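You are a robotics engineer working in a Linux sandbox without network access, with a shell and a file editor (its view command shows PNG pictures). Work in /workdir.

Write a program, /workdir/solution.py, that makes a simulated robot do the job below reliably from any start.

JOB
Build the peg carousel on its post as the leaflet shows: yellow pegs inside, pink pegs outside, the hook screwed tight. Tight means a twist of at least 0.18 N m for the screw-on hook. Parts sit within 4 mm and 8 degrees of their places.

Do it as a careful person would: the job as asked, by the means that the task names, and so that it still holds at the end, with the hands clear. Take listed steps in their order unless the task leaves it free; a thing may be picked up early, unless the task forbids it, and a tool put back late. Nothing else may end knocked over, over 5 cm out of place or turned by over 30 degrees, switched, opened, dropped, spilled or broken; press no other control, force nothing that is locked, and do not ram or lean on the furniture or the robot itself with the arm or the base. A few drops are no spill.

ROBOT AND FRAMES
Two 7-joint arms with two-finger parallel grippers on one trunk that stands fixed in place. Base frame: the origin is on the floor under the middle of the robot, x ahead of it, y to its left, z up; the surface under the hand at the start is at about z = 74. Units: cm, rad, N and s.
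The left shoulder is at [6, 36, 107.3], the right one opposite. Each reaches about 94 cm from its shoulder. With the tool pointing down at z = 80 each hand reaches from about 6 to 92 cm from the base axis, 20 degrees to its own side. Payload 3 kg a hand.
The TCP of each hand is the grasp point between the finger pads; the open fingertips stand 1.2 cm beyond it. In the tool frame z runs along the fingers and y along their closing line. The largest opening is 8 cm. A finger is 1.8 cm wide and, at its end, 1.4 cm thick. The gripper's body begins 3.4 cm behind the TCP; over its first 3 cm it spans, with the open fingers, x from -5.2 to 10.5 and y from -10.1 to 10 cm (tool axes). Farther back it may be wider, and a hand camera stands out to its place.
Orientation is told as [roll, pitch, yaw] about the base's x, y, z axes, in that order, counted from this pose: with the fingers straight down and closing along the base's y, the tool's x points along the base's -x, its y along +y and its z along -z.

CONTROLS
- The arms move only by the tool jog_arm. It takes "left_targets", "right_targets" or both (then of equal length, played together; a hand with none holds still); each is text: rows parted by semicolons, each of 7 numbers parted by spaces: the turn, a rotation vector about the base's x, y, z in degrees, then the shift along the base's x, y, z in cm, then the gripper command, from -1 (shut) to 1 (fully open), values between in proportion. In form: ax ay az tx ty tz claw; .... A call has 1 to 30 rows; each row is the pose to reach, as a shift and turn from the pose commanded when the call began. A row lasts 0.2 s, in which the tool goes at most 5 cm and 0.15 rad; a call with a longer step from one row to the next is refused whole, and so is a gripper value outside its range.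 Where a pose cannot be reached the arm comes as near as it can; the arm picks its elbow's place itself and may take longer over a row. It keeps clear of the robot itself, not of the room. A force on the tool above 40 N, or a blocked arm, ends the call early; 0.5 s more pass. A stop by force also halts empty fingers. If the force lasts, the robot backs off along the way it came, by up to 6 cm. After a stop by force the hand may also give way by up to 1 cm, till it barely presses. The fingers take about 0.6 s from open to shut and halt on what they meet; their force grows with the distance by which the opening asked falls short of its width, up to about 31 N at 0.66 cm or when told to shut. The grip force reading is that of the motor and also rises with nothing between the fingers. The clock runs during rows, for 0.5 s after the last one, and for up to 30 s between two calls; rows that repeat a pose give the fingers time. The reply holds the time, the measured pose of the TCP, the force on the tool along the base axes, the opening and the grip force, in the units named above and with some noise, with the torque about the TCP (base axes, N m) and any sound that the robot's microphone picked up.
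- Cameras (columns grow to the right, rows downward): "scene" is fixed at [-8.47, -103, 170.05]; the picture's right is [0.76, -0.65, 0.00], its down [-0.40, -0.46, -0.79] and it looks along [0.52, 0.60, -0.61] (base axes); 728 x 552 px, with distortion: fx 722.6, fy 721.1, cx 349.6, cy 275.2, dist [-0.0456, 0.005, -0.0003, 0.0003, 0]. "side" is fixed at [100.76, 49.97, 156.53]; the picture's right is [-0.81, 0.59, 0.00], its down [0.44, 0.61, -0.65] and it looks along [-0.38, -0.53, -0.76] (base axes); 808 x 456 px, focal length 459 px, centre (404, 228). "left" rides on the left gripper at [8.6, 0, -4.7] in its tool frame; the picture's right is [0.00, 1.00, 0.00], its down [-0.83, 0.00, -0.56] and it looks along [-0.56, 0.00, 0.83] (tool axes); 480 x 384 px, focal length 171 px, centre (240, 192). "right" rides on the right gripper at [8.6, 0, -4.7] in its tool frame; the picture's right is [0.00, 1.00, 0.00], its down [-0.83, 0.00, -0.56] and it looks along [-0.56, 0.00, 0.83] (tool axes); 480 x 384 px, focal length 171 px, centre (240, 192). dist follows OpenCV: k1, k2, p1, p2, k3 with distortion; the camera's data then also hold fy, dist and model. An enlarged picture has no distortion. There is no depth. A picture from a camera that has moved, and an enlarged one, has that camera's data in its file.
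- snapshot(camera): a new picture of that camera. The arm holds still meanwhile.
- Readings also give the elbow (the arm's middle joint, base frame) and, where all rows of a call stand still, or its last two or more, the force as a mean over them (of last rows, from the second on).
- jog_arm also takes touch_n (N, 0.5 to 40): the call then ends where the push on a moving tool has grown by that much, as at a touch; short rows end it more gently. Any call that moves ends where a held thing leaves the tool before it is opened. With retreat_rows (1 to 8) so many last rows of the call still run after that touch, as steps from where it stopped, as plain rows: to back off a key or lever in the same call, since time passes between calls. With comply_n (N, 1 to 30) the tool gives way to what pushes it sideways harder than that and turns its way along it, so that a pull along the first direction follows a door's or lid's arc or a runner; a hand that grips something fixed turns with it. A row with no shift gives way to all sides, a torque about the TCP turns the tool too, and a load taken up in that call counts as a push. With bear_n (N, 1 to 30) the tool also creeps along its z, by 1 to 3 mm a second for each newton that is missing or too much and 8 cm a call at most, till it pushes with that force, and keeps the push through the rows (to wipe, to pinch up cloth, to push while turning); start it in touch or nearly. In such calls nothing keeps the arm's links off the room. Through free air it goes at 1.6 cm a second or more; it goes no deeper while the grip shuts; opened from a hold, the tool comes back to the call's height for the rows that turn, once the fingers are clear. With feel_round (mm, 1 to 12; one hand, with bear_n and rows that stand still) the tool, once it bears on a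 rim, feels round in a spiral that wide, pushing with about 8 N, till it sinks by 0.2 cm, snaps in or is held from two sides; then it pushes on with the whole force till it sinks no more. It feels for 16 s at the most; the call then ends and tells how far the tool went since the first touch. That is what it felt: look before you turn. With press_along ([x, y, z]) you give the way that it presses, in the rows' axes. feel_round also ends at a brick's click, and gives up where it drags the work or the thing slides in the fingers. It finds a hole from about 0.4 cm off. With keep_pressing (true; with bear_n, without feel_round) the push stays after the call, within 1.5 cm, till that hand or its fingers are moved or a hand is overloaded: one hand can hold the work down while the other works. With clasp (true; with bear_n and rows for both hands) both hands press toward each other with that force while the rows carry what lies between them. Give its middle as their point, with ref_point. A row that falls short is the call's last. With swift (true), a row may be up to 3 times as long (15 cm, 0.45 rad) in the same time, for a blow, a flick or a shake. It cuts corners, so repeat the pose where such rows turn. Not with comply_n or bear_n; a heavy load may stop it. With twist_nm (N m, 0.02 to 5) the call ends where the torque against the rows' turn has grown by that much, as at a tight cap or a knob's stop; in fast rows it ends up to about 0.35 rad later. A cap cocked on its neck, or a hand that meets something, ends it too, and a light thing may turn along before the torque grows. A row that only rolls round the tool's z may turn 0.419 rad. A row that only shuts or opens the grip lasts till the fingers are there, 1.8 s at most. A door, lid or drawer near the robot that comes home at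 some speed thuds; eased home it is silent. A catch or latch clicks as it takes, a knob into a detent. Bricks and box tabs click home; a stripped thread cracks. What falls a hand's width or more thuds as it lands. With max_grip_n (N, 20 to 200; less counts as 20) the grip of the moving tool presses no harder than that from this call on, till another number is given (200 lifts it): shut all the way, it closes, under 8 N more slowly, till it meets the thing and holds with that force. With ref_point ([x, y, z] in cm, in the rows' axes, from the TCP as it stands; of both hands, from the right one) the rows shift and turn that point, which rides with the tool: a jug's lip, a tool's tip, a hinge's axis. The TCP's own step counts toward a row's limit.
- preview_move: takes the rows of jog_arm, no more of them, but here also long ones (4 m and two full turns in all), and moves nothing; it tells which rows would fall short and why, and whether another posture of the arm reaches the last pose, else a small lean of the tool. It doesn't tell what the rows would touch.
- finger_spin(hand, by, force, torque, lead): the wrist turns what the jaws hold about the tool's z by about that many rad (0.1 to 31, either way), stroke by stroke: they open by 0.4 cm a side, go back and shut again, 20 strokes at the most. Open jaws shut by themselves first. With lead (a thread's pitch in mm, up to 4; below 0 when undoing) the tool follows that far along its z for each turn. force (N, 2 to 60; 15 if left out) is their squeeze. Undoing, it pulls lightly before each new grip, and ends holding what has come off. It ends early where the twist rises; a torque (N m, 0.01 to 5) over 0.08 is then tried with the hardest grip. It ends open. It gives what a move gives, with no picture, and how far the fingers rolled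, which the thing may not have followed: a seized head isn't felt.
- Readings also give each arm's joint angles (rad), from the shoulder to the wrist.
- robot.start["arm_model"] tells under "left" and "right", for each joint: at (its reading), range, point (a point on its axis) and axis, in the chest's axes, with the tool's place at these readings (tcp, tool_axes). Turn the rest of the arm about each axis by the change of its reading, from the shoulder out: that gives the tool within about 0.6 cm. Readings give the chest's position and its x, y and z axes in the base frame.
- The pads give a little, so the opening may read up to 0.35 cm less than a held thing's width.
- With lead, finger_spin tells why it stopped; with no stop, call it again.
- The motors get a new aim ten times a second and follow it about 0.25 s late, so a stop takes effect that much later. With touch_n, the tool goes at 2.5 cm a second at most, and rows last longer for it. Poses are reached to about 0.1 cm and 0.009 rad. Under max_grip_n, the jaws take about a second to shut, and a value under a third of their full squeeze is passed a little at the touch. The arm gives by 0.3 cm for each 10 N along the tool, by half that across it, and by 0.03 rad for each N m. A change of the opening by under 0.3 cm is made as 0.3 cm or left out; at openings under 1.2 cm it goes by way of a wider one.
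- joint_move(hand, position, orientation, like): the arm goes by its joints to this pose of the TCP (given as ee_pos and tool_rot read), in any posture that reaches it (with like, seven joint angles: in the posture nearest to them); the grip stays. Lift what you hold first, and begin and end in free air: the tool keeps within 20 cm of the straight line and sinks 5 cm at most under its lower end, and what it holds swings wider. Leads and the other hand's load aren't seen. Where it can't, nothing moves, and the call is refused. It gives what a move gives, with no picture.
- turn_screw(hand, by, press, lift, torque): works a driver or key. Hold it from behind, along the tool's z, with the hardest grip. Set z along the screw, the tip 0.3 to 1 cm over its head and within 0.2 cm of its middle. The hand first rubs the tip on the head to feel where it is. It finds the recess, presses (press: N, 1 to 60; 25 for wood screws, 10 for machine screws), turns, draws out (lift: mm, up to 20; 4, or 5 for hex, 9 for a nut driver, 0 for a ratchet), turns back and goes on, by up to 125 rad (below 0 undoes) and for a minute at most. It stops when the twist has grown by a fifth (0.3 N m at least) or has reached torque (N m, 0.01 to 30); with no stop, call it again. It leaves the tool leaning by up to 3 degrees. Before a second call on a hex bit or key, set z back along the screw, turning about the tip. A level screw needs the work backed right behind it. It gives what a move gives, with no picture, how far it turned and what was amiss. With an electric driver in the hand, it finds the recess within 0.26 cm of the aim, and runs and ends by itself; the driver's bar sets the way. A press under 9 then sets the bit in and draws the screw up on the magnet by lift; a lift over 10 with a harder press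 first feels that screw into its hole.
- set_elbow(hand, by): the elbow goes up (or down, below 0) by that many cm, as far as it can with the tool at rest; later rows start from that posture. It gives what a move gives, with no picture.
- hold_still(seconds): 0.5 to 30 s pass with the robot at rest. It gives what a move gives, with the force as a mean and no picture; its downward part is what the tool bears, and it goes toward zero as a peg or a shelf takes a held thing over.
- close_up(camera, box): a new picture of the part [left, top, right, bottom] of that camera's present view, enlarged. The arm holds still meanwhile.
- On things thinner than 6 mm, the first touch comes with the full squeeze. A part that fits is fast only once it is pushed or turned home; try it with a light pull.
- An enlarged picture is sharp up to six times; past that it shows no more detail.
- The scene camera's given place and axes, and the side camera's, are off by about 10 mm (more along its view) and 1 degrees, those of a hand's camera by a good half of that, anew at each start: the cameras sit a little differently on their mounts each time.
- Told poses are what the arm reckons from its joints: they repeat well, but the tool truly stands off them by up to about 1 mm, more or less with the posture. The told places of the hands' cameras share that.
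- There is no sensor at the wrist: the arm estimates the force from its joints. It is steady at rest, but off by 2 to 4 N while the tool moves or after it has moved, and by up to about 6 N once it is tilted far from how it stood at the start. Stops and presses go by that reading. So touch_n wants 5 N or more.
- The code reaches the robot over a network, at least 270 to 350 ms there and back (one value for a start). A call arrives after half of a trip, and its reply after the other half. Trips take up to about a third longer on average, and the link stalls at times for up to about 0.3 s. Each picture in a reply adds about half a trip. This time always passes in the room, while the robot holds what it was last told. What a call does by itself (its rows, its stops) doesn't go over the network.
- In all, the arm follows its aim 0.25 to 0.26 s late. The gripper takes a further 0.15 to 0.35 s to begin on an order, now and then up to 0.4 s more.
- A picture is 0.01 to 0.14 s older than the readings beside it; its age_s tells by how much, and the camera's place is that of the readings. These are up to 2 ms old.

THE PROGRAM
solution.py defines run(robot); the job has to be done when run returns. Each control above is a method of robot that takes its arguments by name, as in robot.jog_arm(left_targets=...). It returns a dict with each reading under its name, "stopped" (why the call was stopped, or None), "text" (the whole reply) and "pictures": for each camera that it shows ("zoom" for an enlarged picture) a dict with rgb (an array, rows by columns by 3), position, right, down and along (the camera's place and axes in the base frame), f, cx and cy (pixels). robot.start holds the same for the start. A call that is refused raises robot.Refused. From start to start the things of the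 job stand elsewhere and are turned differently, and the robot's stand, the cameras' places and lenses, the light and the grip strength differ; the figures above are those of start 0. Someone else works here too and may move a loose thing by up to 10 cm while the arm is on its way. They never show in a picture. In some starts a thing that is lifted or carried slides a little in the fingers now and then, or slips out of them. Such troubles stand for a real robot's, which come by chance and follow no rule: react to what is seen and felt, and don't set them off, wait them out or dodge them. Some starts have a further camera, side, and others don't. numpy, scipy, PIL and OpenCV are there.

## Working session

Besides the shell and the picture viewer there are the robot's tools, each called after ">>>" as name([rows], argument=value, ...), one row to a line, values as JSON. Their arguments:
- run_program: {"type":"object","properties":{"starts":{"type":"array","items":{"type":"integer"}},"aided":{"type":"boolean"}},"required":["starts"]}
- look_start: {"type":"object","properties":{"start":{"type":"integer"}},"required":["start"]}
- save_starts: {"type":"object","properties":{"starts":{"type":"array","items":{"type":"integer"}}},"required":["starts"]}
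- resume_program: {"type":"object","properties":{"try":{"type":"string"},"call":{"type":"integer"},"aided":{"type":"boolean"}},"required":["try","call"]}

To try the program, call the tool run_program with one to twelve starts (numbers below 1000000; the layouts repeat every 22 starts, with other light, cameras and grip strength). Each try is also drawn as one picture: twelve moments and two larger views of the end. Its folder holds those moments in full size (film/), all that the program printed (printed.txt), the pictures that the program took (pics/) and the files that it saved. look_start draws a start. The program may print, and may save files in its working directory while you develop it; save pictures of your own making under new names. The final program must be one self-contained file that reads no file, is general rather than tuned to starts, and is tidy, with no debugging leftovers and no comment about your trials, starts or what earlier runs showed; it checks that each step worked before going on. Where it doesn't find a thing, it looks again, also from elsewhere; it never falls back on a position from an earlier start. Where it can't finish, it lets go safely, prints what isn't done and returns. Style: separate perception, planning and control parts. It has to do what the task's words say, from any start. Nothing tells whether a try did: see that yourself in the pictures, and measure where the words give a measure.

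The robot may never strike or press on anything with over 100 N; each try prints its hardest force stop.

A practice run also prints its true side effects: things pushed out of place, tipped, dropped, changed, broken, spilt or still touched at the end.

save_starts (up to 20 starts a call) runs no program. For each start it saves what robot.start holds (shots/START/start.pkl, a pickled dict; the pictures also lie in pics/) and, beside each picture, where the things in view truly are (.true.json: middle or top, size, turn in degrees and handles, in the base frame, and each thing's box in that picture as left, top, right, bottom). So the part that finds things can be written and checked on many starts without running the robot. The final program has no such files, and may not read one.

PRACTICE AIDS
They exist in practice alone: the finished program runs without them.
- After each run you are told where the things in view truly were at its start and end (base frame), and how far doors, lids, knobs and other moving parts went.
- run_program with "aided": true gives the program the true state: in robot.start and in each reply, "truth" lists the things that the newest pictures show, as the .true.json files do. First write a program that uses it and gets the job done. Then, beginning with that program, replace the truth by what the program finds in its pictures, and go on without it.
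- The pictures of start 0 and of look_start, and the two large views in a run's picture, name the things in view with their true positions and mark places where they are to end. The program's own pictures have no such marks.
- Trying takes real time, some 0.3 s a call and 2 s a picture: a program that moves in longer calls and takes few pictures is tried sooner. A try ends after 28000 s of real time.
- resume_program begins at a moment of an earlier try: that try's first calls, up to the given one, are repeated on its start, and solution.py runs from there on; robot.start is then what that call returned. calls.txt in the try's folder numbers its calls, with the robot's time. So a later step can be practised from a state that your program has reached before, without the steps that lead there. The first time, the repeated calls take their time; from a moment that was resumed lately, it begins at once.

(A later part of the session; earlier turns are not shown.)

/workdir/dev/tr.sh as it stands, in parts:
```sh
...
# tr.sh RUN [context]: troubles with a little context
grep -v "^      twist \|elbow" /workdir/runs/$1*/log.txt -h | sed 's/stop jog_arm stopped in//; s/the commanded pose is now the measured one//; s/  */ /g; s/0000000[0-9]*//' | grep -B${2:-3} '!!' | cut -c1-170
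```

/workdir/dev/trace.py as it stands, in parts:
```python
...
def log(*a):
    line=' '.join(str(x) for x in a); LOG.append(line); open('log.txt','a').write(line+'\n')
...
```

>>> run_program(starts=[27,28,29,33,35,36,37])

```text
start 27: the program ran to its end; ended at 2486 s after 1135 calls; force stops 0; side effects: none; picture: runs/034_start27/film.png
truly, at the start (base frame, cm): carousel hub middle [38.5, 21.4, 77.7], turned 13.0 degrees; carousel arm middle [46.2, -16.2, 75.4], turned -30.0 degrees; carousel arm middle [51.6, -48.3, 75.4], turned 177.0 degrees; carousel arm middle [62.6, -19.9, 75.4], turned -147.0 degrees; carousel arm middle [39.7, -28.5, 75.4], turned -161.0 degrees; carousel arm middle [66.8, -5.6, 75.4], turned -108.0 degrees; carousel arm middle [41.1, -2.6, 75.4], turned 87.0 degrees; swivel peg middle [42.8, 38.3, 74.8], turned 79.0 degrees; swivel peg middle [70.9, 21.1, 74.8], turned -75.0 degrees; swivel peg middle [70.3, 26.4, 74.8], turned 176.0 degrees; swivel peg middle [49.4, 6.5, 74.8], turned -39.0 degrees; swivel peg middle [55.5, -3.8, 75.8], turned 172.0 degrees; swivel peg middle [55.6, 11.4, 74.8], turned -53.0 degrees; swivel peg middle [63.6, 1.6, 74.8], turned 161.0 degrees; swivel peg middle [60.0, 43.1, 74.8], turned -2.0 degrees; swivel peg middle [48.7, 0.9, 75.8], turned 124.0 degrees
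truly, at the end (base frame, cm): carousel hub middle [53.0, 0.0, 86.2], turned -28.0 degrees; carousel arm middle [53.2, -9.2, 86.9], turned -89.0 degrees; carousel arm middle [45.2, -4.9, 86.9], turned -147.0 degrees; carousel arm middle [52.6, 9.2, 86.9], turned 93.0 degrees; carousel arm middle [61.2, -4.3, 86.9], turned -27.0 degrees; carousel arm middle [60.8, 5.0, 86.9], turned 33.0 degrees; carousel arm middle [44.9, 4.4, 86.9], turned 151.0 degrees; swivel peg middle [45.7, -4.7, 84.5], turned -152.0 degrees; swivel peg middle [60.4, 4.6, 84.5], turned 26.0 degrees; swivel peg middle [60.6, -4.1, 84.5], turned -88.0 degrees; swivel peg middle [53.1, -8.7, 84.5], turned 139.0 degrees; swivel peg middle [54.3, -3.6, 75.8], turned 130.0 degrees; swivel peg middle [57.1, 13.2, 77.5], turned -122.0 degrees; swivel peg middle [67.4, 48.5, 74.8], turned -152.0 degrees; swivel peg middle [60.0, 43.1, 74.8], turned -2.0 degrees; swivel peg middle [49.4, 53.5, 74.9], turned 17.0 degrees
Trying again: the yellow peg isn't where it was.
Trying again: the yellow peg isn't where it was.
Trying again: the yellow peg isn't where it was.
Trying again: the yellow peg isn't where it was.
Trying again: the pink peg isn't in the left hand.
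Trying again: the yellow peg isn't where it was.
Trying again: the yellow peg isn't where it was.
Trying again: the yellow peg isn't where it was.
Trying again: the yellow peg isn't where it was.
Trying again: the yellow peg can't be gripped as planned.
Trying again: the yellow peg isn't in the right hand.
Trying again: no yellow peg is in sight.
Trying again: no yellow peg can be gripped.
Trying again: no yellow peg can be gripped.
Trying again: no yellow peg can be gripped.
Trying again: no yellow peg can be gripped.
Trying again: no yellow peg can be gripped.
Trying again: no yellow peg can be gripped.
Trying again: no yellow peg can be gripped.
Trying again: no yellow peg can be gripped.
Trying again: no yellow peg can be gripped.
Trying again: no yellow peg can be gripped.
Trying again: no yellow peg can be gripped.
Trying again: no yellow peg can be gripped.
Trying again: no yellow peg can be gripped.
Trying again: no yellow peg can be gripped.
undone ['2 x yellow peg to mount', '6 x pink peg to mount'] real 3331 s

start 28: the program ran to its end; ended at 2333 s after 1204 calls; force stops 0; side effects: none; picture: runs/034_start28/film.png
truly, at the start (base frame, cm): carousel hub middle [50.3, 4.0, 77.7], turned -78.0 degrees; carousel arm middle [45.9, -44.6, 75.4], turned 85.0 degrees; carousel arm middle [54.6, -45.8, 75.4], turned -112.0 degrees; carousel arm middle [50.3, -29.6, 75.4], turned 142.0 degrees; carousel arm middle [81.4, -26.4, 75.4], turned 60.0 degrees; carousel arm middle [69.5, -34.4, 75.4], turned -50.0 degrees; carousel arm middle [49.3, -18.1, 75.4], turned 6.0 degrees; swivel peg middle [55.7, 18.1, 74.8], turned 3.0 degrees; swivel peg middle [74.0, -5.5, 74.8], turned -30.0 degrees; swivel peg middle [48.2, 14.2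, 74.8], turned -111.0 degrees; swivel peg middle [67.0, 20.1, 74.8], turned 119.0 degrees; swivel peg middle [61.8, -3.0, 74.8], turned 170.0 degrees; swivel peg middle [50.2, 16.6, 74.8], turned 47.0 degrees; swivel peg middle [61.0, 10.0, 78.4], turned -90.0 degrees; swivel peg middle [57.5, -6.7, 74.8], turned -63.0 degrees; swivel peg middle [78.6, -8.7, 74.8], turned -81.0 degrees
truly, at the end (base frame, cm): carousel hub middle [63.0, -20.0, 86.2], turned -91.0 degrees; carousel arm middle [55.1, -15.3, 86.9], turned 150.0 degrees; carousel arm middle [70.9, -24.7, 86.9], turned -30.0 degrees; carousel arm middle [62.9, -29.2, 86.9], turned -90.0 degrees; carousel arm middle [71.0, -15.4, 86.9], turned 31.0 degrees; carousel arm middle [55.0, -24.6, 86.9], turned -150.0 degrees; carousel arm middle [62.9, -10.8, 86.9], turned 91.0 degrees; swivel peg middle [70.4, -24.6, 84.6], turned 103.0 degrees; swivel peg middle [62.9, -11.4, 84.6], turned -41.0 degrees; swivel peg middle [70.6, -15.7, 84.5], turned 160.0 degrees; swivel peg middle [55.3, -24.4, 84.6], turned -77.0 degrees; swivel peg middle [62.9, -28.8, 84.5], turned -62.0 degrees; swivel peg middle [55.5, -15.7, 84.6], turned -171.0 degrees; swivel peg middle [50.8, -27.1, 84.6], turned -16.0 degrees; swivel peg middle [75.2, -12.8, 84.6], turned -17.0 degrees; swivel peg middle [62.9, -34.2, 84.6], turned 105.0 degrees
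Trying again: the yellow peg isn't where it was.
undone [] real 2192 s

start 29: the program ran to its end; ended at 2234 s after 1129 calls; force stops 0; side effects: none; picture: runs/034_start29/film.png
truly, at the start (base frame, cm): carousel hub middle [50.3, 9.7, 77.7], turned -155.0 degrees; carousel arm middle [66.9, -47.0, 75.4], turned 52.0 degrees; carousel arm middle [49.2, -31.1, 75.4], turned -23.0 degrees; carousel arm middle [49.4, -55.8, 75.4], turned 83.0 degrees; carousel arm middle [66.6, -30.3, 75.4], turned 78.0 degrees; carousel arm middle [78.3, -26.0, 75.4], turned -89.0 degrees; carousel arm middle [48.9, -17.1, 75.4], turned 177.0 degrees; swivel peg middle [59.1, 28.7, 74.8], turned -130.0 degrees; swivel peg middle [76.9, -11.3, 74.8], turned -83.0 degrees; swivel peg middle [75.3, 30.7, 74.8], turned -38.0 degrees; swivel peg middle [65.1, 3.4, 74.8], turned -41.0 degrees; swivel peg middle [60.6, -3.7, 74.8], turned -109.0 degrees; swivel peg middle [67.6, 28.6, 74.8], turned -140.0 degrees; swivel peg middle [72.2, -14.9, 74.8], turned -142.0 degrees; swivel peg middle [77.2, 1.9, 74.8], turned 167.0 degrees; swivel peg middle [66.3, -17.8, 75.9], turned 160.0 degrees
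truly, at the end (base frame, cm): carousel hub middle [63.0, -15.0, 86.2], turned 150.0 degrees; carousel arm middle [55.0, -10.5, 86.9], turned 151.0 degrees; carousel arm middle [62.9, -5.8, 86.9], turned 91.0 degrees; carousel arm middle [71.0, -19.7, 86.9], turned -31.0 degrees; carousel arm middle [55.0, -19.6, 86.9], turned -150.0 degrees; carousel arm middle [62.9, -24.3, 86.9], turned -90.0 degrees; carousel arm middle [71.0, -10.4, 86.9], turned 30.0 degrees; swivel peg middle [55.3, -10.7, 84.5], turned -60.0 degrees; swivel peg middle [62.9, -6.4, 84.5], turned -161.0 degrees; swivel peg middle [70.4, -19.5, 84.5], turned 103.0 degrees; swivel peg middle [62.9, -23.7, 84.5], turned 31.0 degrees; swivel peg middle [55.4, -19.5, 84.5], turned -48.0 degrees; swivel peg middle [70.6, -10.8, 84.5], turned -103.0 degrees; swivel peg middle [62.8, -0.9, 84.5], turned 15.0 degrees; swivel peg middle [75.2, -22.3, 84.5], turned -8.0 degrees; swivel peg middle [50.7, -8.0, 84.5], turned -149.0 degrees
Trying again: the yellow peg isn't where it was.
Trying again: the arm isn't where it was.
Trying again: the yellow peg can't be made out in the left hand.
undone [] real 2015 s

start 33: the program ran to its end; ended at 2264 s after 1193 calls; force stops 0; side effects: none; picture: runs/034_start33/film.png
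truly, at the start (base frame, cm): carousel hub middle [47.6, 6.9, 77.7], turned -180.0 degrees; carousel arm middle [47.1, -28.9, 75.4], turned 145.0 degrees; carousel arm middle [67.1, -58.3, 75.4], turned -114.0 degrees; carousel arm middle [44.6, -41.8, 75.4], turned 162.0 degrees; carousel arm middle [62.2, -33.7, 75.4], turned -167.0 degrees; carousel arm middle [67.9, -42.0, 75.4], turned 171.0 degrees; carousel arm middle [44.9, -6.7, 75.4], turned -162.0 degrees; swivel peg middle [79.3, 10.4, 74.8], turned 35.0 degrees; swivel peg middle [38.5, 0.9, 74.8], turned -134.0 degrees; swivel peg middle [71.4, -14.3, 74.8], turned 28.0 degrees; swivel peg middle [75.7, -0.1, 74.8], turned -25.0 degrees; swivel peg middle [67.1, -27.9, 74.8], turned 93.0 degrees; swivel peg middle [63.0, -25.7, 74.9], turned -112.0 degrees; swivel peg middle [57.3, -5.1, 74.8], turned 168.0 degrees; swivel peg middle [70.7, -19.8, 74.8], turned 60.0 degrees; swivel peg middle [70.2, -4.3, 74.8], turned 48.0 degrees
truly, at the end (base frame, cm): carousel hub middle [58.0, -20.0, 86.2], turned 150.0 degrees; carousel arm middle [65.9, -24.7, 86.9], turned -30.0 degrees; carousel arm middle [50.0, -15.4, 86.9], turned 150.0 degrees; carousel arm middle [58.1, -10.8, 86.9], turned 89.0 degrees; carousel arm middle [57.9, -29.2, 86.9], turned -90.0 degrees; carousel arm middle [66.0, -15.4, 86.9], turned 30.0 degrees; carousel arm middle [49.8, -24.3, 86.9], turned -153.0 degrees; swivel peg middle [58.0, -28.7, 84.6], turned -54.0 degrees; swivel peg middle [50.4, -15.7, 84.6], turned -161.0 degrees; swivel peg middle [65.4, -24.5, 84.5], turned 12.0 degrees; swivel peg middle [65.5, -15.6, 84.6], turned 153.0 degrees; swivel peg middle [50.3, -24.0, 84.5], turned -116.0 degrees;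 swivel peg middle [58.0, -11.3, 84.5], turned -143.0 degrees; swivel peg middle [45.7, -12.9, 84.6], turned 179.0 degrees; swivel peg middle [58.1, -5.8, 84.5], turned -177.0 degrees; swivel peg middle [45.4, -26.5, 84.5], turned 134.0 degrees
Trying again: the yellow peg isn't where it was.
undone [] real 2139 s

start 35: the program ran to its end; ended at 1935 s after 927 calls; force stops 0; side effects: none; picture: runs/034_start35/film.png
truly, at the start (base frame, cm): carousel hub middle [50.8, 28.8, 77.7], turned 131.0 degrees; carousel arm middle [47.9, -20.1, 75.4], turned -75.0 degrees; carousel arm middle [61.9, -19.5, 75.4], turned -55.0 degrees; carousel arm middle [74.7, -25.1, 75.4], turned 122.0 degrees; carousel arm middle [58.3, -31.3, 75.4], turned 10.0 degrees; carousel arm middle [48.7, -3.4, 75.4], turned 158.0 degrees; carousel arm middle [49.3, 10.3, 75.4], turned 26.0 degrees; swivel peg middle [65.8, 43.4, 74.8], turned 150.0 degrees; swivel peg middle [64.4, 15.6, 74.8], turned 32.0 degrees; swivel peg middle [61.2, 5.1, 75.1], turned -102.0 degrees; swivel peg middle [75.7, 9.0, 74.8], turned -73.0 degrees; swivel peg middle [76.3, -5.8, 74.8], turned -144.0 degrees; swivel peg middle [85.3, 31.0, 74.8], turned -79.0 degrees; swivel peg middle [77.5, 3.2, 74.8], turned -72.0 degrees; swivel peg middle [73.4, 17.0, 74.8], turned 151.0 degrees; swivel peg middle [69.0, 8.2, 74.8], turned 20.0 degrees
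truly, at the end (base frame, cm): carousel hub middle [63.0, 0.0, 86.2], turned 89.0 degrees; carousel arm middle [62.8, -9.2, 86.9], turned -92.0 degrees; carousel arm middle [63.4, 9.2, 86.9], turned 87.0 degrees; carousel arm middle [71.0, 4.5, 86.9], turned 30.0 degrees; carousel arm middle [55.1, -4.8, 86.9], turned -148.0 degrees; carousel arm middle [55.1, 4.7, 86.9], turned 149.0 degrees; carousel arm middle [71.0, -4.7, 86.9], turned -30.0 degrees; swivel peg middle [55.4, 4.4, 84.5], turned -72.0 degrees; swivel peg middle [62.8, -8.7, 84.5], turned -61.0 degrees; swivel peg middle [55.5, -4.5, 84.5], turned -57.0 degrees; swivel peg middle [70.7, 4.2, 84.5], turned -91.0 degrees; swivel peg middle [70.5, -4.5, 84.5], turned 30.0 degrees; swivel peg middle [63.4, 8.7, 84.5], turned 129.0 degrees; swivel peg middle [67.2, -55.6, 74.8], turned -11.0 degrees; swivel peg middle [70.6, 57.9, 74.8], turned -120.0 degrees; swivel peg middle [60.4, 48.1, 74.8], turned 0.0 degrees
Trying again: the pink peg isn't where it was.
Trying again: the yellow peg isn't seen in its place.
Trying again: no yellow peg can be gripped.
Trying again: no yellow peg can be gripped.
Trying again: no yellow peg can be gripped.
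Trying again: no yellow peg can be gripped.
Trying again: no yellow peg can be gripped.
Trying again: no yellow peg can be gripped.
Trying again: no yellow peg can be gripped.
Trying again: no yellow peg can be gripped.
Trying again: no yellow peg can be gripped.
Trying again: no yellow peg can be gripped.
Trying again: no yellow peg can be gripped.
Trying again: no yellow peg can be gripped.
Trying again: no yellow peg can be gripped.
Trying again: no yellow peg can be gripped.
Trying again: no yellow peg can be gripped.
undone ['1 x yellow peg to mount', '6 x pink peg to mount'] real 2231 s

start 36: the program ran to its end; ended at 2409 s after 1247 calls; force stops 0; side effects: none; picture: runs/034_start36/film.png
truly, at the start (base frame, cm): carousel hub middle [36.8, 4.1, 77.7], turned 176.0 degrees; carousel arm middle [41.7, -38.0, 75.4], turned 114.0 degrees; carousel arm middle [59.8, -33.3, 75.4], turned -99.0 degrees; carousel arm middle [42.6, -52.2, 75.4], turned -26.0 degrees; carousel arm middle [71.1, -18.6, 75.4], turned -83.0 degrees; carousel arm middle [68.4, -34.4, 75.4], turned -94.0 degrees; carousel arm middle [38.0, -27.5, 75.4], turned -6.0 degrees; swivel peg middle [45.4, 9.5, 74.8], turned -6.0 degrees; swivel peg middle [71.3, 13.7, 74.8], turned 37.0 degrees; swivel peg middle [58.3, 18.6, 74.8], turned -104.0 degrees; swivel peg middle [37.8, 14.0, 74.8], turned -32.0 degrees; swivel peg middle [58.6, -11.5, 74.8], turned -49.0 degrees; swivel peg middle [50.4, 20.5, 74.8], turned 173.0 degrees; swivel peg middle [52.0, -12.7, 75.1], turned -133.0 degrees; swivel peg middle [62.7, -1.6, 74.8], turned 75.0 degrees; swivel peg middle [49.8, -7.1, 74.8], turned 67.0 degrees
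truly, at the end (base frame, cm): carousel hub middle [53.0, -20.0, 86.2], turned -89.0 degrees; carousel arm middle [53.0, -10.8, 86.9], turned 89.0 degrees; carousel arm middle [53.0, -29.2, 86.9], turned -90.0 degrees; carousel arm middle [61.1, -24.5, 86.9], turned -29.0 degrees; carousel arm middle [45.0, -15.4, 86.9], turned 151.0 degrees; carousel arm middle [60.9, -15.2, 86.9], turned 32.0 degrees; carousel arm middle [45.1, -24.8, 86.9], turned -149.0 degrees; swivel peg middle [53.2, -28.8, 84.5], turned -47.0 degrees; swivel peg middle [53.0, -11.2, 84.5], turned 35.0 degrees; swivel peg middle [45.4, -15.7, 84.5], turned -120.0 degrees; swivel peg middle [60.4, -15.5, 84.5], turned 171.0 degrees; swivel peg middle [60.6, -24.2, 84.5], turned 84.0 degrees; swivel peg middle [45.5, -24.5, 84.5], turned 157.0 degrees; swivel peg middle [53.1, -34.2, 84.5], turned 63.0 degrees; swivel peg middle [40.8, -27.4, 84.5], turned 119.0 degrees; swivel peg middle [53.2, -5.8, 84.5], turned -28.0 degrees
Trying again: the arm isn't in the right hand.
Trying again: the pink peg isn't where it was.
Trying again: the pink peg isn't where it was.
Trying again: the yellow peg isn't in the left hand.
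Trying again: the pink peg isn't where it was.
undone [] real 2159 s

start 37: the program ran to its end; ended at 1309 s after 666 calls; force stops 0; side effects: none; picture: runs/034_start37/film.png
truly, at the start (base frame, cm): carousel hub middle [31.5, -6.5, 77.7], turned 24.0 degrees; carousel arm middle [30.6, -42.9, 75.4], turned -86.0 degrees; carousel arm middle [62.5, -60.3, 75.4], turned -135.0 degrees; carousel arm middle [37.9, -66.6, 75.4], turned 159.0 degrees; carousel arm middle [47.8, -56.0, 75.4], turned -39.0 degrees; carousel arm middle [53.5, -76.5, 75.4], turned 165.0 degrees; carousel arm middle [34.4, -22.7, 75.4], turned -117.0 degrees; swivel peg middle [49.9, -18.1, 74.8], turned 95.0 degrees; swivel peg middle [68.2, -12.1, 74.9], turned 70.0 degrees; swivel peg middle [58.5, 14.9, 74.8], turned 44.0 degrees; swivel peg middle [61.5, 1.9, 74.8], turned 2.0 degrees; swivel peg middle [56.7, -14.1, 74.8], turned -146.0 degrees; swivel peg middle [57.6, -22.5, 74.8], turned -75.0 degrees; swivel peg middle [50.2, -28.9, 74.9], turned -167.0 degrees; swivel peg middle [59.6, -3.7, 74.8], turned -2.0 degrees; swivel peg middle [60.8, -19.3, 74.8], turned 87.0 degrees
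truly, at the end (base frame, cm): carousel hub middle [43.0, -30.0, 86.2], turned 30.0 degrees; carousel arm middle [51.0, -34.6, 86.8], turned -30.0 degrees; carousel arm middle [35.0, -34.6, 86.8], turned -150.0 degrees; carousel arm middle [43.0, -20.8, 86.8], turned 90.0 degrees; carousel arm middle [51.0, -25.4, 86.8], turned 30.0 degrees; carousel arm middle [43.0, -39.2, 86.8], turned -90.0 degrees; carousel arm middle [35.0, -25.4, 86.8], turned 150.0 degrees; swivel peg middle [50.2, 19.4, 74.8], turned 108.0 degrees; swivel peg middle [68.2, -12.1, 74.9], turned 70.0 degrees; swivel peg middle [58.5, 14.9, 74.8], turned 44.0 degrees; swivel peg middle [61.5, 1.9, 74.8], turned 2.0 degrees; swivel peg middle [55.4, 26.6, 74.8], turned -120.0 degrees; swivel peg middle [52.8, -58.6, 74.9], turned 86.0 degrees; swivel peg middle [35.6, 13.7, 74.9], turned 107.0 degrees; swivel peg middle [59.6, -3.7, 74.8], turned -2.0 degrees; swivel peg middle [68.1, 21.4, 74.8], turned -150.0 degrees
Trying again: the hook can't be made out in the right hand.
Trying again: the arm isn't in the right hand.
Trying again: the arm doesn't go on.
Trying again: the arm doesn't go on.
Trying again: the arm isn't where it was.
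Trying again: the arm isn't seen in its place.
Trying again: the arm isn't where it was.
Trying again: the yellow peg isn't where it was.
Trying again: no arm can be gripped.
Trying again: no arm can be gripped.
Trying again: no arm can be gripped.
Trying again: no arm can be gripped.
Trying again: no arm can be gripped.
Trying again: no arm can be gripped.
Trying again: no arm can be gripped.
Trying again: no arm can be gripped.
Trying again: no arm can be gripped.
Trying again: no arm can be gripped.
Trying again: no arm can be gripped.
undone ['1 x arm to mount', '1 x hook to mount'] real 1406 s
```

```bash
cd /workdir
cat > dev/lg.sh <<'EOF'
#!/bin/bash
# lg.sh RUN FROM TO [all]: the log between two call numbers
awk -v a=$2 -v b=$3 '/^#/{n=substr($1,2)+0} n>=a&&n<=b' /workdir/runs/$1*/log.txt | grep -v "^      twist \|elbow" | { [ -z "$4" ] && grep -v "refit\|see_in_hand\|shut " || cat; } | sed 's/stop jog_arm stopped in//; s/the commanded pose is now the measured one//; s/the force on the tool changed by as much as was asked; the commanded pose now lies on the row.* (\[/touch ([/; s/  */ /g; s/0000000[0-9]*//; s/ r[0-9]* / /' | cut -c1-150 | uniq -c | sed 's/^ *1 //'
EOF
chmod +x dev/lg.sh; dev/lg.sh 034_start27 0 330 | grep -v put_down; echo ...; dev/lg.sh 034_start27 900 2000
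```

```text
#0 t0 survey
#36 t65 search
#49 t130 pick left yellow peg site(0, 0, -2.75) [55.21 -4.83 77.52] tilt15 open3.4 cost0.56
 !! the yellow peg isn't where it was
#53 t136 search
#60 t156 pick left yellow peg site(0, 0, -3.1) [55.3 -6.23 77.71] tilt0 open3.4 cost0.57
 !! the yellow peg isn't where it was
#66 t173 pick left yellow peg site(0, 0, -2.75) [55.55 -4.25 76.55] tilt15 open2.7 cost0.69
 !! the yellow peg isn't where it was
#70 t178 search
#76 t197 pick left yellow peg site(0, 0, -2.75) [55.23 -6.22 77.52] tilt15 open3.4 cost0.56
 !! the yellow peg isn't where it was
#84 t216 search
#101 t265 pick left yellow peg site(0, 0, -2.75) [55.1 10.99 75.47] tilt0 open3.4 cost0.06
#118 t295 pick left pink peg site(0, 0, -0.6) [64.46 4.29 75.74] tilt0 open4.0 cost0.14
#135 t324 pick right arm site(4, 0, 0.6) [41.06 -4.33 75.35] tilt0 open4.5 cost0.38
#154 t358 pick left pink peg site(0, 0, -2.75) [41.05 9.64 75.5 ] tilt0 open3.4 cost0.07
#173 t391 pick right arm site(4, 0, 0.6) [67.42 -3.98 75.52] tilt15 open4.5 cost0.17
#193 t426 pick right arm site(4, 0, 0.6) [ 44.73 -15.31 75.35] tilt0 open4.5 cost0.07
#210 t455 pick left pink peg site(0, 0, -3.45) [48.74 0.82 76.64] tilt15 open8.0 cost1.87
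 #224 row 12 (left hand): the held thing left the tool; ([48.9, 16.7, 86.4], [-0.0, -1.0, -0.0])
 !! the pink peg isn't in the left hand
#226 t490 search
#229 t496 pick left pink peg site(0, 0, -2.75) [53.29 15.03 75.52] tilt0 open3.4 cost0.14
 #242 row 1 (left hand): touch ([49.4, 54.3, 75.7], [-2.0, 0.0, 0.0])
#247 t526 pick left yellow peg site(0, 0, -3.45) [49.49 6.5 75.58] tilt15 open8.0 cost1.11
#264 t556 pick left yellow peg site(0, 0, -3.45) [70.97 21.05 75.61] tilt15 open8.0 cost1.02
 #277 row 1 (left hand): touch ([64.3, 56.3, 75.6], [-2.0, -0.0, -1.0])
#282 t587 pick left yellow peg site(0, 0, -3.1) [54.51 48.19 75.57] tilt15 open3.4 cost0.38
#290 t606 hand_over to right [0. 0. 0.05] [ 49.53 -23.4 87.54]
#304 t635 push right yellow peg [55.56 -3.72 75.68] from [59.6 -0.94 81.33] by [-14.27 -14.25 0. ] tilt13 cost0.90
 !! the yellow peg isn't where it was
#312 t653 search
#315 t658 hand_over to left [ 0. 0.76 -2.66] [ 49.39 -23.15 87.38]
...
#912 t1870 mount on arm [52.93 -8.75 88.02] tilt1 cost0.04
#932 t1916 pick left yellow peg site(0, 0, -4.3) [41.94 38.44 75.35] tilt0 open2.2 cost1.20
#943 t1936 hand_over to right [0. 0. 0.05] [49.92 21.35 92.95]
#959 t1966 mount on arm [45.38 -4.36 88.11] tilt0 cost0.03
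#972 t1987 pick left yellow peg site(0, 0, -3.45) [70.46 26.49 75.52] tilt15 open8.0 cost1.10
#984 t2016 put_down left yellow peg site(0, 0, -3.45) [56.84 51.19 75.57] tilt0 open8.0 cost0.03
#993 t2035 pick left yellow peg site(0, 0, -2.75) [57.46 51.64 75.69] tilt15 open3.4 cost0.29
#1001 t2050 hand_over to right [0. 0. 0.05] [49.19 21.7 92.55]
#1016 t2080 mount on arm [60.68 -4.44 87.91] tilt1 cost0.06
#1029 t2101 search
#1071 t2213 pick left yellow peg site(0, 0, -0.6) [45.44 -4.35 88.02] tilt0 open4.0 cost0.25
#1079 t2256 mount on arm [45.35 -4.29 87.9 ] tilt1 cost0.05
#1091 t2300 pick left yellow peg site(0, 0, -0.6) [60.67 4.55 87.86] tilt0 open4.0 cost0.30
#1100 t2346 search
#1122 t2409 mount on arm [60.63 4.42 87.91] tilt1 cost0.04
```

```bash
cd /workdir; wc -l src/*.py
```

```text
   289 src/a_geometry.py
   110 src/b_shapes.py
   369 src/c_fit.py
   392 src/d_find.py
   173 src/e_kinematics.py
   177 src/f_room.py
   743 src/g_plan.py
   142 src/h_control.py
   480 src/i_skills.py
   169 src/j_job.py
  3044 total
```

```bash
cd /workdir; cat src/j_job.py
```

```text
# ======================================================================================================================
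# The job
# ======================================================================================================================

class Job:
    """Does the leaflet's steps in their order, deciding each move from what is known just then."""
    STEPS = ("hub", "arm", "hook", "yellow peg", "pink peg")
    MOST_TROUBLES, MOST_MOVES, MOST_SHOVES = 15, 130, 20

    def __init__(self, robot):
        self.worker = Worker(robot)
        self.scene = self.worker.scene
        self.surveyed = self.tight = self.trued = self.checked = False
        self.purpose, self.given_up_on, self.shoves = "mount", [], 0

    def left(self, kind):
        return kinds()[kind].count - len(self.scene.of(kind, "mounted"))

    def step(self):
        """The kind of part whose turn it is."""
        return next((kind for kind in self.STEPS if self.left(kind)), None)

    def undone(self):
        """What remains to be done, in words."""
        words = [f"{self.left(kind)} x {kind} to mount" for kind in self.STEPS if self.left(kind)]
        return words + ["the hook to screw tight"] * (not self.tight) + ["the last check"] * (not self.checked)

    def progress(self):
        return sum(thing.state == "mounted" for thing in self.scene.things) + self.surveyed + self.tight

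    def do(self):
        """Goes on as long as there is progress to show for the moves made and the troubles met."""
        moves = troubles = farthest = 0
        while self.undone() and troubles < self.MOST_TROUBLES and moves < self.MOST_MOVES:
            try:
                self.next_move()
            except Exception as trouble:
                print(f"Trying again: {trouble}.")
                troubles += 1
            moves += 1
            if self.progress() > farthest:
                moves, troubles, self.shoves, farthest = 0, 0, 0, self.progress()
                self.worker.mishaps.clear()

    def next_move(self):
        worker, scene = self.worker, self.scene
        if not self.surveyed:
            worker.survey()
            self.surveyed = True
        elif worker.hold and self.purpose != "shove":
            self.go_on(worker.hold)
        elif scene.missing() not in ([], self.given_up_on):
            worker.search()
            self.given_up_on = scene.missing()
        elif worker.hold:
            self.shove_with(worker.hold)
        elif not self.left("hook") and not self.tight:
            worker.screw_hook()
            self.tight = True
        elif self.tight and not self.trued:
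            self.trued = True
            worker.true_up()
        elif self.step():
            self.fetch(self.step())
        else:
            worker.true_up()
            self.checked = True

    def take(self, pick, purpose):
        """Makes the pick, if there is one, and tells whether there was."""
        if pick:
            self.purpose = purpose
            self.worker.pick(pick)
        return bool(pick)

    def borrow(self, plan):
        """Picks up a peg to shove with, if there are stuck parts that it would help with, and tells whether so."""
        pegs = [part for part in self.scene.loose_parts() + self.scene.of(self.step(), "mounted") if part.shape is PEG]
        pick = self.shoves < self.MOST_SHOVES and plan.stuck_parts() and plan.borrowing(plan.stuck_parts(), pegs)
        self.shoves += 2 * bool(pick)
        return self.take(pick, "shove")

    def shove(self, plan, parts, pushers):
        """Shoves one of the parts toward the open, if that can be done, and tells whether so."""
        push = self.shoves < self.MOST_SHOVES and plan.push(parts, pushers)
        if push:
            self.shoves += 1
            self.worker.push(push)
        return bool(push)

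    def fetch(self, kind):
        """Picks up a part that the carousel would hem in, or else one to mount, or makes one of them free to pick up."""
        plan, parts = self.worker.planner(), self.scene.of(kind, "loose")
        if not parts:
            self.given_up_on = []
            raise Trouble(f"no {kind} is in sight")
        parts.sort(key=lambda part: np.linalg.norm(part.middle - self.scene.the("post").middle))
        if kind in ("hub", "arm") and self.clear_ground(plan):
            return
        pick = plan.pick_to_mount(parts)
        if pick and pick.cost < AWKWARD:
            self.take(pick, "mount")
            return
        shift = plan.best_pick([part for part in parts if len(part.lay_at) < 4], plan.cost_to_lay)
        if not (self.take(shift if shift and shift.cost < AWKWARD else plan.blocker(parts), "shift")
                or self.borrow(plan) or self.take(pick, "mount") or self.take(shift, "shift")
                or self.shove(plan, parts, [Pusher(hand) for hand in HANDS])):
            raise Trouble(f"no {kind} can be gripped")

    def clear_ground(self, plan):
        """Makes a move toward getting the parts out of tight places while there is room. Tells whether there was any."""
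        parts, first = [part for part in plan.would_be_trapped() if len(part.lay_at) < 4], self.step() == "hub"
        pick = plan.best_pick(parts, plan.cost_to_lay)
        return (self.take(pick if pick and pick.cost < AWKWARD else plan.blocker(parts), "shift")
                or first and self.borrow(plan) or self.take(pick, "shift")
                or first and self.shove(plan, plan.stuck_parts(), [Pusher(hand) for hand in HANDS]))

    def shove_with(self, hold):
        """Gets the borrowed peg held by its head, and shoves with it for as long as that is of use."""
        plan = self.worker.planner()
        handover = not (hold.endways or hold.unsure) and plan.handover(hold, plan.head_takeovers(hold))
        if handover:
            self.worker.hand_over(*handover)
        elif hold.unsure or not hold.endways or not self.shove(plan, plan.stuck_parts(), [Pusher(hold.hand, hold)]):
            self.purpose = "mount"

    def go_on(self, hold):
        """Mounts the held part, or hands it to the hand that can, or lays it where it is better placed."""
        worker, plan = self.worker, self.worker.planner()
        if self.purpose == "mount" and hold.part.kind == self.step() and not hold.unsure:
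            if plan.seats(hold):
                return worker.mount(plan.seats(hold)[0])
            handover = plan.handover(hold, plan.takeovers(hold)) or plan.handover(hold, plan.relays(hold))
            if handover:
                return worker.hand_over(*handover)
        lay = plan.spot(hold)
        if lay:
            return worker.put_down(lay)
        handover = plan.handover(hold, plan.side_takeovers(hold))
        if handover:
            return worker.hand_over(*handover)
        worker.lower_and_let_go()
        raise Trouble(f"there was no better place to put the {hold.part.kind} down")

    def wind_up(self):
        """Puts down what is held and takes both hands away."""
        worker = self.worker
        self.purpose = "mount" if self.purpose == "shove" else "shift"
        for attempt in range(6):
            try:
                if worker.hold and attempt < 3:
                    self.go_on(worker.hold)
                elif worker.hold:
                    worker.lower_and_let_go()
                else:
                    for hand in sorted(HANDS, key=lambda hand: -gap(worker.rig.tool(hand), PARKED[hand])[0]):
                        worker.park(hand)
                    return
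            except Exception as trouble:
                print(f"While winding up: {trouble}.")


def run(robot):
    job = Job(robot)
    job.do()
    job.wind_up()
    print(f"Not done: {', '.join(job.undone())}." if job.undone() else "The carousel is built.")
```

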